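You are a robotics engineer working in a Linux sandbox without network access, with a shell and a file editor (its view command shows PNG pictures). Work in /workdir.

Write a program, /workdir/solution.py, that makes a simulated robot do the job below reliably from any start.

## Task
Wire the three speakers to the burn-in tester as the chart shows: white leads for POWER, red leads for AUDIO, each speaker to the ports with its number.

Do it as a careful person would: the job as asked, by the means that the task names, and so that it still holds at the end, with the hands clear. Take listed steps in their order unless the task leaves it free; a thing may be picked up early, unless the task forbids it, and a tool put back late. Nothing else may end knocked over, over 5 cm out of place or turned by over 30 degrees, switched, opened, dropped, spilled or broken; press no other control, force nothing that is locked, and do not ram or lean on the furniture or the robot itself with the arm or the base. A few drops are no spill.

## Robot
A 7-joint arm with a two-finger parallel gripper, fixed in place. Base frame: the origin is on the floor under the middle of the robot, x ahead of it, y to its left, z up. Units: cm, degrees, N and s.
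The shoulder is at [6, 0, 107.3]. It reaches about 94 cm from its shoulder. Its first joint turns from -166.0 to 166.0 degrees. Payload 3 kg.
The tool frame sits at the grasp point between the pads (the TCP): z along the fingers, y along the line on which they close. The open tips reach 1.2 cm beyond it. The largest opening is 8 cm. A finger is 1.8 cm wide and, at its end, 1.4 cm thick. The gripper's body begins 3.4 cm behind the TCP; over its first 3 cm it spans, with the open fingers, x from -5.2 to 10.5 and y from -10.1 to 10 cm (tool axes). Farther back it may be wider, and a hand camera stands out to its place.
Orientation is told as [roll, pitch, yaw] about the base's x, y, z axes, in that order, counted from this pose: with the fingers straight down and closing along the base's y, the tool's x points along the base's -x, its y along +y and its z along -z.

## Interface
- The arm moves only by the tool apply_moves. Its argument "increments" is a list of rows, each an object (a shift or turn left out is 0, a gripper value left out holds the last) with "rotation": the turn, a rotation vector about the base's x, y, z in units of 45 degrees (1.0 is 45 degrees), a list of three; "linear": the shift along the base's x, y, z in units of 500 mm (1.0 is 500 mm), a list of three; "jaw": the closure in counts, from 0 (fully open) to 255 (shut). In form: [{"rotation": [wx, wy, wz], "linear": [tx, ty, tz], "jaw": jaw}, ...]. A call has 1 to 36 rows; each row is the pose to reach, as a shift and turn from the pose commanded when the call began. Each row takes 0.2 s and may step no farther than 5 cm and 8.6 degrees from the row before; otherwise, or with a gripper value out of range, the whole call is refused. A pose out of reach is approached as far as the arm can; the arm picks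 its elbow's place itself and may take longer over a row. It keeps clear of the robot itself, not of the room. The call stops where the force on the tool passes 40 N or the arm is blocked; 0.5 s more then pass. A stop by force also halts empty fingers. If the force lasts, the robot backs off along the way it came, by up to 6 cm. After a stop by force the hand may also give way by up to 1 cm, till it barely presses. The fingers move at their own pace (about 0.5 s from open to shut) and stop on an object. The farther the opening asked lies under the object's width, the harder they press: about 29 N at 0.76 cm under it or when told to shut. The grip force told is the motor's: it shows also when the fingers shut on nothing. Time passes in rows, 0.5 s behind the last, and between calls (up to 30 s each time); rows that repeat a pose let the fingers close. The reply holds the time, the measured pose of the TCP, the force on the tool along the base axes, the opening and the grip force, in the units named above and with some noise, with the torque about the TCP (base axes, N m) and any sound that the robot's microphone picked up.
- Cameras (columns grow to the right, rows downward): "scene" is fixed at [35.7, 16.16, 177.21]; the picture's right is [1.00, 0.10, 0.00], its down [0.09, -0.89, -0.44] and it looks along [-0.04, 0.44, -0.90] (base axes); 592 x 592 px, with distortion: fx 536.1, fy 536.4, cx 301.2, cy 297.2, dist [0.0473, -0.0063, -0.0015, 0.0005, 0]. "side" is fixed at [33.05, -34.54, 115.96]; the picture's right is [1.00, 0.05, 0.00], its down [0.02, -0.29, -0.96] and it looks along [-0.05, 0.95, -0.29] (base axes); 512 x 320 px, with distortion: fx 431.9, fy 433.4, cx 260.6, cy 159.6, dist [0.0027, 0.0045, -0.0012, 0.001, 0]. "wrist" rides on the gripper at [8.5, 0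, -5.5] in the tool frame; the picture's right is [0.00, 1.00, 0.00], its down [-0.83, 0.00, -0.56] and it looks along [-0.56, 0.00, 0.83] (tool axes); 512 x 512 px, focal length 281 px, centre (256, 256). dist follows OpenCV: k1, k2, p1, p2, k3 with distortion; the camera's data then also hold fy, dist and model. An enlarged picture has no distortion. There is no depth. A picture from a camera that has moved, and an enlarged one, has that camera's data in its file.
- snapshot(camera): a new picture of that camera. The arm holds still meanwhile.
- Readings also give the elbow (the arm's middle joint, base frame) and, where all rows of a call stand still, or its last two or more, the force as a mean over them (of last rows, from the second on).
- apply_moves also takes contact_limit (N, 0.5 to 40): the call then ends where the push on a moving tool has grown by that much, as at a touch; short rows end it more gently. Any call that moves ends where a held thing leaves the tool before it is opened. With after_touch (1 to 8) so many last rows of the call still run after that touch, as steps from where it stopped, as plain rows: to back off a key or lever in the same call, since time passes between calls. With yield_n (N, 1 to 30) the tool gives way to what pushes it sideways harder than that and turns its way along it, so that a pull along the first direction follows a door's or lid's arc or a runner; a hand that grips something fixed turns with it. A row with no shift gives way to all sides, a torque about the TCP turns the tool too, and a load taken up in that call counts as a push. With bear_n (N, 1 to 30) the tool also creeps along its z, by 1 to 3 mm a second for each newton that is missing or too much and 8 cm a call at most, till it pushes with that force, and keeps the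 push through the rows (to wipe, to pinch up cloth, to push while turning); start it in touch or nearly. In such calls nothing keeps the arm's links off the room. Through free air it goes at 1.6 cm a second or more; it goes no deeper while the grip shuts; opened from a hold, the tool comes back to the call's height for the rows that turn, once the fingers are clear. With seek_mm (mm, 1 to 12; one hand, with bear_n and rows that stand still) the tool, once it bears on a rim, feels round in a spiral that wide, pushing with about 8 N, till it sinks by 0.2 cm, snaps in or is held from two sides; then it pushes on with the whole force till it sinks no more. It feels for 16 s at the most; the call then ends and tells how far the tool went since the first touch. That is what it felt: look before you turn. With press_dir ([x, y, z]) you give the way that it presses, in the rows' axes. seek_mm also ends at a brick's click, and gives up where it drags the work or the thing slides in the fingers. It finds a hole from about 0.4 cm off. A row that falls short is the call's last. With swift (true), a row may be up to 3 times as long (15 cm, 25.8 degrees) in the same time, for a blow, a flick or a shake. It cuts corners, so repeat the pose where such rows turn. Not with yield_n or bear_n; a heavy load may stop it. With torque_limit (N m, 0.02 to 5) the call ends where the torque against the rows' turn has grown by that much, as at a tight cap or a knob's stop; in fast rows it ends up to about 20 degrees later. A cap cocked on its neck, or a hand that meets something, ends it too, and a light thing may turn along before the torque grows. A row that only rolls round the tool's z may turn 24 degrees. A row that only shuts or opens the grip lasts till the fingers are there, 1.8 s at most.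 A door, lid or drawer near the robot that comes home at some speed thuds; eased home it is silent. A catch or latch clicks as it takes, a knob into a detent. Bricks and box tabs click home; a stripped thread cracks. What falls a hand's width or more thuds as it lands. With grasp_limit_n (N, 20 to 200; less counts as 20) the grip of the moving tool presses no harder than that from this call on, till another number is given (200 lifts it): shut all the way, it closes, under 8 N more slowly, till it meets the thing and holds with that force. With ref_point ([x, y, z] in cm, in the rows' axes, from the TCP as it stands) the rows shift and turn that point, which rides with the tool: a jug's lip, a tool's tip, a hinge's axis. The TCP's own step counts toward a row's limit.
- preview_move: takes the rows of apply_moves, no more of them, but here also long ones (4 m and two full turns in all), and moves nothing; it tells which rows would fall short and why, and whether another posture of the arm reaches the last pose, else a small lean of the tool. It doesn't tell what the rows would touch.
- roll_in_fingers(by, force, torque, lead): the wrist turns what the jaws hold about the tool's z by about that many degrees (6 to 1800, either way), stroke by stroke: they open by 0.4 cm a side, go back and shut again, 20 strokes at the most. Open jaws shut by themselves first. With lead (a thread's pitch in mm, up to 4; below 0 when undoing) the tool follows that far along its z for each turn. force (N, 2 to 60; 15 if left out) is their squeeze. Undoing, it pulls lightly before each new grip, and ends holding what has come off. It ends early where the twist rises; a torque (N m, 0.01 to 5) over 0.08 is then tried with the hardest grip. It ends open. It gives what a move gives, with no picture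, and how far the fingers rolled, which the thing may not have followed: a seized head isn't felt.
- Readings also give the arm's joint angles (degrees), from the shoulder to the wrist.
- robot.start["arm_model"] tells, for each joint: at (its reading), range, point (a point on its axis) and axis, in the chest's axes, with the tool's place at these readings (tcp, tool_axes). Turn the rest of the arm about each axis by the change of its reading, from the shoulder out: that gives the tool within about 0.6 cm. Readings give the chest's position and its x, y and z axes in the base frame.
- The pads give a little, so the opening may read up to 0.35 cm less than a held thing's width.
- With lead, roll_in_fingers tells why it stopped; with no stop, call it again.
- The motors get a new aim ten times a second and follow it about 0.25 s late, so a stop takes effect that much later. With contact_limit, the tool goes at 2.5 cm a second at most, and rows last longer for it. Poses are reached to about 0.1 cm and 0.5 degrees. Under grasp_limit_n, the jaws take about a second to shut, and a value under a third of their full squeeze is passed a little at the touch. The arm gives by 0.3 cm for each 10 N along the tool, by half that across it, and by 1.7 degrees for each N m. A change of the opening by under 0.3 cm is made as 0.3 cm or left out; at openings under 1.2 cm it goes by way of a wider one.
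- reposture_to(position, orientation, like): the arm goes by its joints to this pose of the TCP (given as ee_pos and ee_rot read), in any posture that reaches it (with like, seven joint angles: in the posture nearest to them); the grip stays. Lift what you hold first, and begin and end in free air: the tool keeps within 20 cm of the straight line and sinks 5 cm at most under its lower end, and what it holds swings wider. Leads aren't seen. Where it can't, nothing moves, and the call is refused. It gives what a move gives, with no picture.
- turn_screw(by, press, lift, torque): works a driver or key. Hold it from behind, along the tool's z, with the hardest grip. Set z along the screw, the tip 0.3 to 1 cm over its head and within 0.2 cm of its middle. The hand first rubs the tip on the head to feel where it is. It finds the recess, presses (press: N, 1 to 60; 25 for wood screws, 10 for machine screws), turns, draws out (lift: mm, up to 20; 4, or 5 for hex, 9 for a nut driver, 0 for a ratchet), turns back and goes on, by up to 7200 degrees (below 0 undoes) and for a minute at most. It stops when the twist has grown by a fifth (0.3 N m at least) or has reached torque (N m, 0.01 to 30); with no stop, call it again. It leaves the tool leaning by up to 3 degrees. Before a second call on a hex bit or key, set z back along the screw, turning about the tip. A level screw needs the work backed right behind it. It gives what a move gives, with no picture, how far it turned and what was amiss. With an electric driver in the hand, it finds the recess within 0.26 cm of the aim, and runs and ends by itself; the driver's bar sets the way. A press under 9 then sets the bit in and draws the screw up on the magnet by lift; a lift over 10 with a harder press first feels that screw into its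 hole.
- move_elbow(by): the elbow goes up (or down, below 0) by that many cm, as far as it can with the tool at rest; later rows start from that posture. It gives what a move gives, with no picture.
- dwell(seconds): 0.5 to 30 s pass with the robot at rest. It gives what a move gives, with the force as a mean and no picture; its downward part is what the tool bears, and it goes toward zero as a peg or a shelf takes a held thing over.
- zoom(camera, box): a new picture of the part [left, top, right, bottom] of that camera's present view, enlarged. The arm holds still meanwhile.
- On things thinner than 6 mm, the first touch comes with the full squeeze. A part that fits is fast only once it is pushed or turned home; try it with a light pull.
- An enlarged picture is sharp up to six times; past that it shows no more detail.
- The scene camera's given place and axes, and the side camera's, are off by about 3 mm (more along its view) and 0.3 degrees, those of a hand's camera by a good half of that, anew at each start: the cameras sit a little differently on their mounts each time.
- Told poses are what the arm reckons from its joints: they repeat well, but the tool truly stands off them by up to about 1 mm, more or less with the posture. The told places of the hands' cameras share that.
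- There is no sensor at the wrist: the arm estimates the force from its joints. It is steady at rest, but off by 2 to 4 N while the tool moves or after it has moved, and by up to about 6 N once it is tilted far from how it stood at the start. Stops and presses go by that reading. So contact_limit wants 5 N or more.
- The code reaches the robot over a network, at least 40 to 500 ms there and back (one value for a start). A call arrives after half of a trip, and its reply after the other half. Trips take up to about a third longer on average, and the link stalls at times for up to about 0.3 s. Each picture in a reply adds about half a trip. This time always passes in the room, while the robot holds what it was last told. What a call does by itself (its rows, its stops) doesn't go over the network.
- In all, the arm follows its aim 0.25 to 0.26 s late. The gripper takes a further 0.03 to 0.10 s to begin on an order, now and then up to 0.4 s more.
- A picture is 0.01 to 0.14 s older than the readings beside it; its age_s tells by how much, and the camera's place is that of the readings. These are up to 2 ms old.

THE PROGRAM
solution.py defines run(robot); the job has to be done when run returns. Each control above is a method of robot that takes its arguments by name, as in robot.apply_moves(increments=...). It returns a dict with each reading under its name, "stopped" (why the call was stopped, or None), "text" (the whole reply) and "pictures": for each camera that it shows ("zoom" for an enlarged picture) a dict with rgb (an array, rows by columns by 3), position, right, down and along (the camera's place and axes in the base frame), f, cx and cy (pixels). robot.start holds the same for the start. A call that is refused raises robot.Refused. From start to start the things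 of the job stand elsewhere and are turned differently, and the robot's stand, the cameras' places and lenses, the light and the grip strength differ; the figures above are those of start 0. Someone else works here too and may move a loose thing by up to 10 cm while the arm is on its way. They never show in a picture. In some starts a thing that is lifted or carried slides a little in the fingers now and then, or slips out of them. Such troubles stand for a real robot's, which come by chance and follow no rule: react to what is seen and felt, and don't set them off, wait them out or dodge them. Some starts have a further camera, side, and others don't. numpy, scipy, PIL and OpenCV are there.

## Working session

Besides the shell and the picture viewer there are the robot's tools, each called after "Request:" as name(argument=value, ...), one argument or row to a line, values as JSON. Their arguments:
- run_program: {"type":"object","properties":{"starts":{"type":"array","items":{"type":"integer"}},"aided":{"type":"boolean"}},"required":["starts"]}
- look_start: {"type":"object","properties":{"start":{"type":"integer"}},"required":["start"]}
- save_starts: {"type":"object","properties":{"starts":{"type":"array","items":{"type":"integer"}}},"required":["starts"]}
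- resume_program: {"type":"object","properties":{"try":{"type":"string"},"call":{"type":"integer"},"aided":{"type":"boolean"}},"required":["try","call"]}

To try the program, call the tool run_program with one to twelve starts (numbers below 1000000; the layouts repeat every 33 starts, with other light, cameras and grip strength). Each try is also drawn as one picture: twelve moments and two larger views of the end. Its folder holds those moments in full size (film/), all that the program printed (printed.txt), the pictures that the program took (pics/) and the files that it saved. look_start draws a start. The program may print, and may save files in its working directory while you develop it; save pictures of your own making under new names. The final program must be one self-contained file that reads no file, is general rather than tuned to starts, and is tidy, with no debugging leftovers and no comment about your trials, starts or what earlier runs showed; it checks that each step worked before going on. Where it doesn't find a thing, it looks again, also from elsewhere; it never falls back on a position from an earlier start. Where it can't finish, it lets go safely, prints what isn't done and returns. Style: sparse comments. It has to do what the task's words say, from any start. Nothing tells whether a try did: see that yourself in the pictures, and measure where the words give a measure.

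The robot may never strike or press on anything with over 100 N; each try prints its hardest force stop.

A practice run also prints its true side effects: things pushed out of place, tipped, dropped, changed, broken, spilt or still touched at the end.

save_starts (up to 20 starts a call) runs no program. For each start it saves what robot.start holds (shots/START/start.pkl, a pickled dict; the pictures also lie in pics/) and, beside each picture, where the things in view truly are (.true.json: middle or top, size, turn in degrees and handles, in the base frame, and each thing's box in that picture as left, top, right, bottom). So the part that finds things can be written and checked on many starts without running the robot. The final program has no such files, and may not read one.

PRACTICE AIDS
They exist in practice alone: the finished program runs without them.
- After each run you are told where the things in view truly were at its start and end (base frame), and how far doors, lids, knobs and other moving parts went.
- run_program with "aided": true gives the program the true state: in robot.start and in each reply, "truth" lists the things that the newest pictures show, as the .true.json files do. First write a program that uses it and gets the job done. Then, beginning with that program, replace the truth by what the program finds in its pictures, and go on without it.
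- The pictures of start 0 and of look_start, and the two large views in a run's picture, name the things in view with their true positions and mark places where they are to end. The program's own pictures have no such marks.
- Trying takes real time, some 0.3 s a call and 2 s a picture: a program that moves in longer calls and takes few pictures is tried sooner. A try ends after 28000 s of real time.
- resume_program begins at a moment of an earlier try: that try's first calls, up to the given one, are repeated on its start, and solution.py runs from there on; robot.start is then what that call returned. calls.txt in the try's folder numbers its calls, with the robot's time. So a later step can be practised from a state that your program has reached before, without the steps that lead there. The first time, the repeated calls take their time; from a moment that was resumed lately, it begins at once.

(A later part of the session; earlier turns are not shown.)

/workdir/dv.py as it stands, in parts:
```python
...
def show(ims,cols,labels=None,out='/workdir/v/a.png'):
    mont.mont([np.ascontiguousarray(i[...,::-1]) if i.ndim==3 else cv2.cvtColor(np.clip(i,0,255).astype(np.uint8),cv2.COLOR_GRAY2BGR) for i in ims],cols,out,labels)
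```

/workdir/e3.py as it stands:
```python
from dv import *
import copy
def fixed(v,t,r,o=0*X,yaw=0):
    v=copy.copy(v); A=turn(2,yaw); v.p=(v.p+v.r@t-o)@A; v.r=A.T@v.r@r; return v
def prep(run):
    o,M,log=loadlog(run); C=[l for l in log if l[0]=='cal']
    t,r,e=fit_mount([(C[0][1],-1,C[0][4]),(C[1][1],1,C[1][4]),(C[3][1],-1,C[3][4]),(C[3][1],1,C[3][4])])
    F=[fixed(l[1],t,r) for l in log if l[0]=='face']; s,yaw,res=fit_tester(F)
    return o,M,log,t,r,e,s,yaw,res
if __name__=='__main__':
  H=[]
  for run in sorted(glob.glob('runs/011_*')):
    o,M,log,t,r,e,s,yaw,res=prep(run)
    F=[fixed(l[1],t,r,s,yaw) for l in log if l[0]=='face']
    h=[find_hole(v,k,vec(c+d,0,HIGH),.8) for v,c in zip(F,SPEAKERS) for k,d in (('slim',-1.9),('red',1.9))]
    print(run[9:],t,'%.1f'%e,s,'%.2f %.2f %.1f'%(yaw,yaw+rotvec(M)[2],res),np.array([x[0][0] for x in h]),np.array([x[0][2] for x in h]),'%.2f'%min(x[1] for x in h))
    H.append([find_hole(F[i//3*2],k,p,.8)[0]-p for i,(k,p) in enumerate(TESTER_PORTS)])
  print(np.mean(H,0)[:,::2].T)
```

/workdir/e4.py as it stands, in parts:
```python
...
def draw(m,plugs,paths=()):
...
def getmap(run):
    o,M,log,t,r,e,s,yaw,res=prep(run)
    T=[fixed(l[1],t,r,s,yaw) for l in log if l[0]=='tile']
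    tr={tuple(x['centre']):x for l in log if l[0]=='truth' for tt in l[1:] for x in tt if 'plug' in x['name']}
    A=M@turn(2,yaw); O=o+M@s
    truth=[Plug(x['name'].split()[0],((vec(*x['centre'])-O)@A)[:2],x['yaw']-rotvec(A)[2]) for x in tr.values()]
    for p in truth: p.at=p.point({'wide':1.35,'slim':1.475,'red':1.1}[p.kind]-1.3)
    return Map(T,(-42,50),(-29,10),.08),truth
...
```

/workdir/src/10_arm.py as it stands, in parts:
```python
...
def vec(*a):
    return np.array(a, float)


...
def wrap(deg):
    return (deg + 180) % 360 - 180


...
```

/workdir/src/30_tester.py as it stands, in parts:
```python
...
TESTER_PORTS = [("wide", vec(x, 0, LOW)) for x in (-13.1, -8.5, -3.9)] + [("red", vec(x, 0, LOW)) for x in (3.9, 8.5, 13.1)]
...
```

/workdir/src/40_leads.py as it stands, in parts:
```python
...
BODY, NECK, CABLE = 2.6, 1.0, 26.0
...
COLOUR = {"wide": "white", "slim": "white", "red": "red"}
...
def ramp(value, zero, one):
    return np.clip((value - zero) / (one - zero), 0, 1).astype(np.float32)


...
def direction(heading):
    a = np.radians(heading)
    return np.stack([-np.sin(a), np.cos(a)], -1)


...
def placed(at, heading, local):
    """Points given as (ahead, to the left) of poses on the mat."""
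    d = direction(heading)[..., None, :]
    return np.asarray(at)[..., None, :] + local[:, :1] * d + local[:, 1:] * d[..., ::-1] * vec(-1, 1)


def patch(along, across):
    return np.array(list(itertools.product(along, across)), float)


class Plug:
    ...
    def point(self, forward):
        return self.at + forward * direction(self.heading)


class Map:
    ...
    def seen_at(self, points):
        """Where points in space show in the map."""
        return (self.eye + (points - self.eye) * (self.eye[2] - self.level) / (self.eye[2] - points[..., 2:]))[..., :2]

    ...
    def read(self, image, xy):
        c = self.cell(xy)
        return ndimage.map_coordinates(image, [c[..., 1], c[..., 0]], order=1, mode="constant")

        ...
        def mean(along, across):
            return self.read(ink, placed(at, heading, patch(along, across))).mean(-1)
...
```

View /workdir/v/a.png

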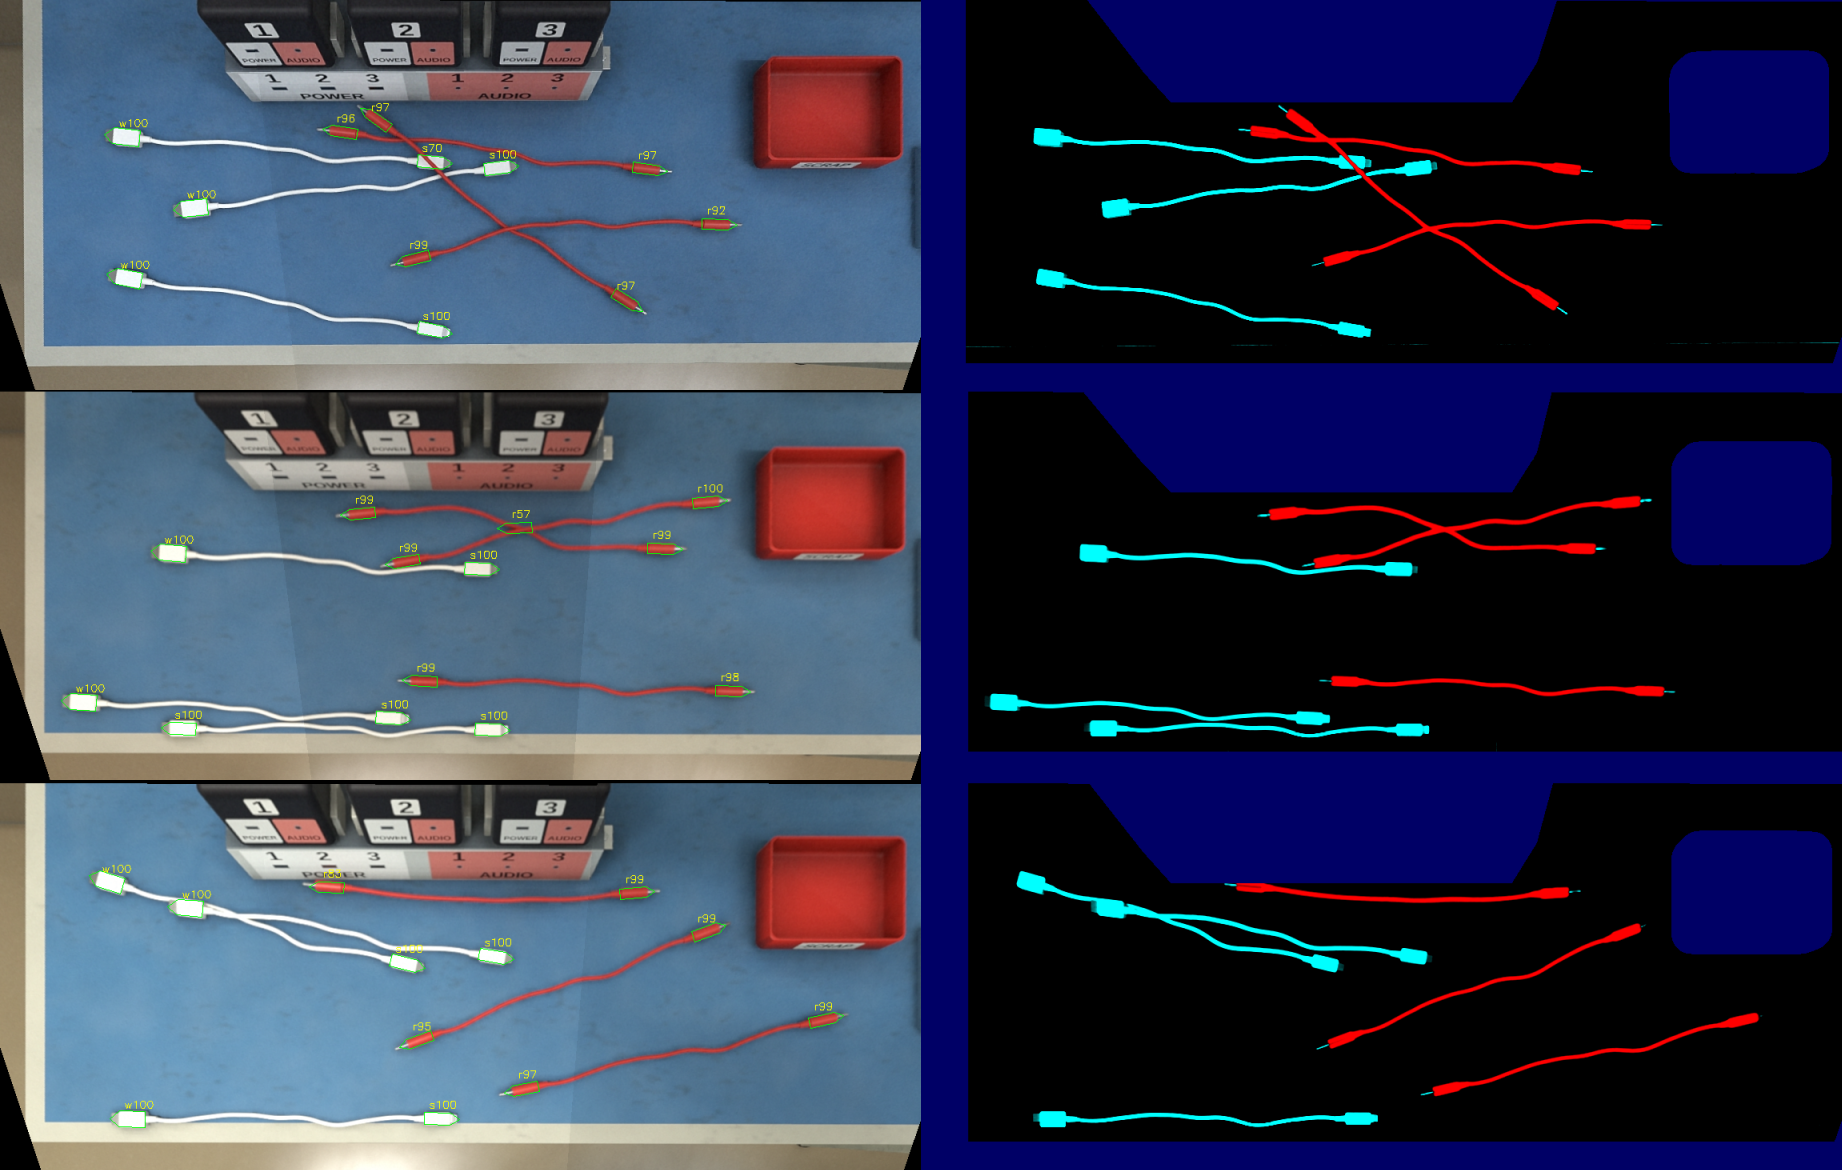

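```bash
cd /workdir; cat >> src/40_leads.py <<'E'

    def breadth(self, plug):
        across = np.arange(-1.1, 1.11, 0.05)
        cuts = self.read(self.shade["white"], placed(plug.at, plug.heading, patch(np.linspace(-0.8, 0.8, 7), across)))
        cuts = cuts.reshape(7, -1)
        return float(np.median(ramp(cuts / max(np.percentile(cuts, 75), 0.1), 0.6, 0.9).sum(1)) * 0.05)

    def trace(self, colour, start, heading, ends):
        """Follows a cable for its whole length; gives its best course and the best one to each of the plugs."""
        pace, bends = 0.5, vec(0, -6, 6, -13, 13, -22, 22, -34, 34)
        cover = np.maximum(self.ink[colour], np.maximum(0.75 * self.leads, 0.7 * self.hidden))
        fan = patch([0], [-0.3, -0.15, 0, 0.15, 0.3])
        at = np.repeat(placed(start, heading, fan), 5, 0)
        way = heading + np.tile(vec(-24, -12, 0, 12, 24), 5)
        cost, history, arrivals = np.zeros(25), [(at, None)], {}

        def course(n, i):
            points = []
            for places, parents in history[n::-1]:
                points.append(places[i])
                i = i if parents is None else parents[i]
            return np.array(points[::-1])
        for n in range(1, int((CABLE + 3.5) / pace)):
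            parent = np.repeat(np.arange(len(at)), len(bends))
            bend = np.tile(bends, len(at))
            way = way[parent] + bend
            at = at[parent] + pace * direction(way)
            middle, left, right = self.read(self.shade[colour], placed(at, way, patch([0], [0, 0.26, -0.26]))).T
            ridge = ramp((middle - np.maximum(left, right)) / np.maximum(middle, 0.3), -0.15, 0.25)
            gap = 1 - self.read(cover, placed(at, way, patch([-0.25, 0], [0]))).mean(1)
            cost = cost[parent] + 2.5 * gap + 0.25 * (1 - ridge) + (bend / 20) ** 2
            order = np.argsort(cost)
            order = order[cost[order] < cost[order[0]] + 12]
            key = np.round(np.c_[at / 0.18, way % 360 / 11]).astype(np.int64)[order] @ [10 ** 6, 10 ** 2, 1]
            keep = order[np.sort(np.unique(key, return_index=True)[1])[:400]]
            at, way, cost = at[keep], way[keep], cost[keep]
            history.append((at, parent[keep]))
            if n == int(CABLE / pace):
                loose_end = course(n, 0)
            for j, plug in enumerate(ends if n * pace > CABLE - 3.5 else ()):
                forward, aside = ((plug.point(-BODY / 2 - NECK) - at) @ np.c_[direction(plug.heading), direction(plug.heading + 90)]).T
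                length = n * pace + forward
                total = (cost * CABLE / (n * pace) + (np.maximum(abs(length - CABLE) - 0.6, 0) / 0.6) ** 2 + (aside / 0.3) ** 2
                         + (wrap(way - plug.heading) / 35) ** 2 + 99 * (abs(forward) > 0.3))
                i = total.argmin()
                if total[i] < min(30, arrivals.get(j, (30,))[0]):
                    arrivals[j] = total[i], course(n, i), length[i]
        return loose_end, arrivals


class End:
    """A free plug with its cable; port is the tester's port that holds the other end, if one does."""

    def __init__(self, plug, cable, port, mate, margin):
        self.plug, self.cable, self.port, self.mate, self.margin = plug, cable, port, mate, margin


def find_ends(survey, colour, ports, loose):
    """Pairs the plugs of one colour with the ports in use, and so many loose leads' plugs with each other."""
    plugs = survey.plugs(["wide", "slim"] if colour == "white" else ["red"])[:len(ports) + 2 * loose + 2]
    slimness = [ramp(survey.breadth(p), 1.55, 1.2) if colour == "white" else 0.0 for p in plugs]
    roots = [(survey.seen_at(TESTER_PORTS[i][1] - (BODY + NECK) * Y), 180.0) for i in ports]
    roots += [(p.point(-BODY / 2 - NECK), p.heading + 180) for p in plugs]
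    traces = [survey.trace(colour, at, heading, plugs) for at, heading in roots]
    first = len(ports)

    def link(a, b):
        tries = [traces[a][1].get(b - first)] + [traces[b][1].get(a - first)] * (a >= first)
        cost = min([t[0] for t in tries if t], default=99)
        if colour == "white":
            cost += 4 * (1 - (slimness[b - first] if a < first else abs(slimness[a - first] - slimness[b - first])))
        return cost

    def pairings(rest, spare):
        if not rest:
            yield 0.0, {}
            return
        a = rest[0]
        for cost, pairs in pairings(rest[1:], spare):
            yield cost + (20 if a < first else 3 + 10 * ramp(plugs[a - first].score, 0.5, 0.9)), pairs
        for b in rest[1:]:
            if b >= first and (a < first or spare) and link(a, b) < 30:
                for cost, pairs in pairings([n for n in rest[1:] if n != b], spare - (a >= first)):
                    yield cost + link(a, b), {a: b, b: a, **pairs}
    ranked = sorted(pairings(list(range(len(roots))), loose), key=lambda t: t[0])
    best, pairs = ranked[0]
    ends = []
    for a, plug in enumerate(plugs, first):
        b = pairs.get(a)
        if b is None:
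            if plug.score > 0.8:
                ends.append(End(plug, traces[a][0], None, None, 0.0))
            continue
        margin = min(c for c, other in ranked if min(other.get(a, -1), first) != min(b, first)) - best
        cable = traces[b][1][a - first][1][::-1] if a - first in traces[b][1] else traces[a][1][b - first][1]
        if colour == "white":
            plug.kind = "slim" if b < first or survey.breadth(plug) < survey.breadth(plugs[b - first]) else "wide"
        ends.append(End(plug, cable, ports[b] if b < first else None, None if b < first else plugs[b - first], margin))
    return ends + [End(None, traces[a][0][::-1], ports[a], None, 0.0) for a in range(first) if a not in pairs]
E
cat > e5.py <<'E'
from e4 import *
ims=[]
for run in sorted(glob.glob('runs/011_*')):
    m,truth=getmap(run); t=time.time(); ends=find_ends(m,'white',[],3)+find_ends(m,'red',[],3)
    L=lambda c:np.linalg.norm(np.diff(c,axis=0),axis=1).sum()
    print(run[9:],'%.1f'%(time.time()-t),' '.join('%s%s:%.0f'%(e.plug.kind[0],'%.2f'%m.breadth(e.plug) if e.plug.kind!='red' else '',e.margin) for e in ends))
    out=[]
    for e in ends:
        if e.mate and e.plug.at[0]<e.mate.at[0]:
            a=m.trace(COLOUR[e.plug.kind],e.plug.point(-2.3),e.plug.heading+180,[e.mate])[1].get(0); out.append('%.1f/%.1f'%(a[0],a[2]) if a else '-')
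    print('      ',out)
    if run[14:] in sys.argv: ims+=[draw(m,[e.plug for e in ends],[e.cable for e in ends if e.mate and e.plug.at[0]<e.mate.at[0]])[:400,50:1000]]
if ims: show(ims,2)
E
python3 e5.py 0 20 17 21
```

```text
start0 1.1 w1.51:23 w1.51:19 w1.49:24 s1.16:23 s1.13:24 s0.69:19 r:24 r:24 r:24 r:24 r:24 r:24
       ['2.1/26.1', '1.7/26.1', '1.5/26.3', '2.6/25.9', '2.1/26.0', '2.6/26.0']
start1 1.0 w1.50:24 w1.54:24 w1.54:24 s1.16:24 s1.18:24 s1.19:24 r:25 r:24 r:23 r:23 r:24 r:25
       ['1.4/26.1', '2.0/26.2', '2.2/26.3', '1.2/25.8', '2.5/26.0', '3.1/25.9']
start10 1.0 w1.51:24 w1.51:24 w1.49:24 s1.16:24 s1.17:24 s1.14:24 r:24 r:25 r:24 r:24 r:24 r:25
       ['1.7/26.2', '1.3/26.2', '1.6/26.4', '1.7/26.2', '1.9/26.0', '1.5/26.3']
start14 1.1 w1.49:23 s1.16:24 s1.16:24 s1.12:23 w1.51:24 w1.55:24 r:24 r:24 r:24 r:24 r:24 r:24
       ['1.9/26.2', '2.2/26.3', '1.6/26.3', '1.8/26.1', '2.5/26.1', '2.1/26.1']
start17 1.2 w1.51:24 w1.49:24 s1.11:24 s1.14:24 w1.50:23 s1.12:23 r:24 r:24 r:24 r:24 r:24 r:24
       ['2.3/26.1', '2.5/26.2', '2.1/26.2', '2.3/26.1', '2.5/26.1', '1.9/26.0']
start20 1.1 w1.63:24 w1.60:22 w1.52:24 s1.23:22 s1.22:24 s1.14:24 r:24 r:24 r:24 r:24 r:24 r:24
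       ['2.1/26.2', '4.1/26.1', '2.0/26.2', '2.0/26.0', '2.1/26.1', '0.7/25.8']
start21 1.2 w1.47:24 w1.50:22 w1.49:22 s1.12:24 s1.14:22 s1.14:22 r:24 r:25 r:24 r:24 r:24 r:25
       ['2.9/26.3', '2.6/26.1', '3.7/26.2', '2.6/26.1', '2.0/25.8', '1.3/25.8']
start27 1.0 w1.51:24 w1.52:24 w1.47:24 s1.15:24 s1.14:24 s1.11:24 r:24 r:24 r:25 r:25 r:24 r:24
       ['1.8/26.2', '1.5/26.2', '1.4/26.2', '1.3/26.0', '1.7/26.0', '2.0/26.0']
start3 1.0 w1.51:23 w1.51:24 w1.50:24 s1.16:24 s1.14:23 s1.14:24 r:25 r:24 r:25 r:25 r:24 r:25
       ['2.2/26.2', '1.7/26.2', '1.8/26.3', '1.3/26.0', '2.1/25.9', '1.4/25.8']
start31 0.9 w1.51:24 w1.52:24 w1.48:24 s1.14:24 s1.12:24 s1.13:24 r:24 r:17 r:24 r:17 r:24 r:24
       ['1.7/26.1', '1.2/26.2', '1.3/26.2', '2.2/26.1', '9.0/26.2', '1.8/26.1']
start6 1.0 w1.52:23 w1.51:23 w1.51:24 s1.15:23 s1.14:24 s1.17:23 r:25 r:24 r:24 r:24 r:24 r:25
       ['2.5/26.1', '2.2/26.3', '1.9/26.1', '1.3/26.0', '1.8/26.1', '1.9/26.1']
start7 1.1 w1.50:24 w1.50:23 s1.16:24 s1.13:23 w1.49:23 s1.14:23 r:25 r:24 r:25 r:25 r:24 r:25
       ['1.9/26.1', '3.1/26.1', '2.2/26.0', '1.3/26.0', '2.2/26.0', '1.7/26.0']
```

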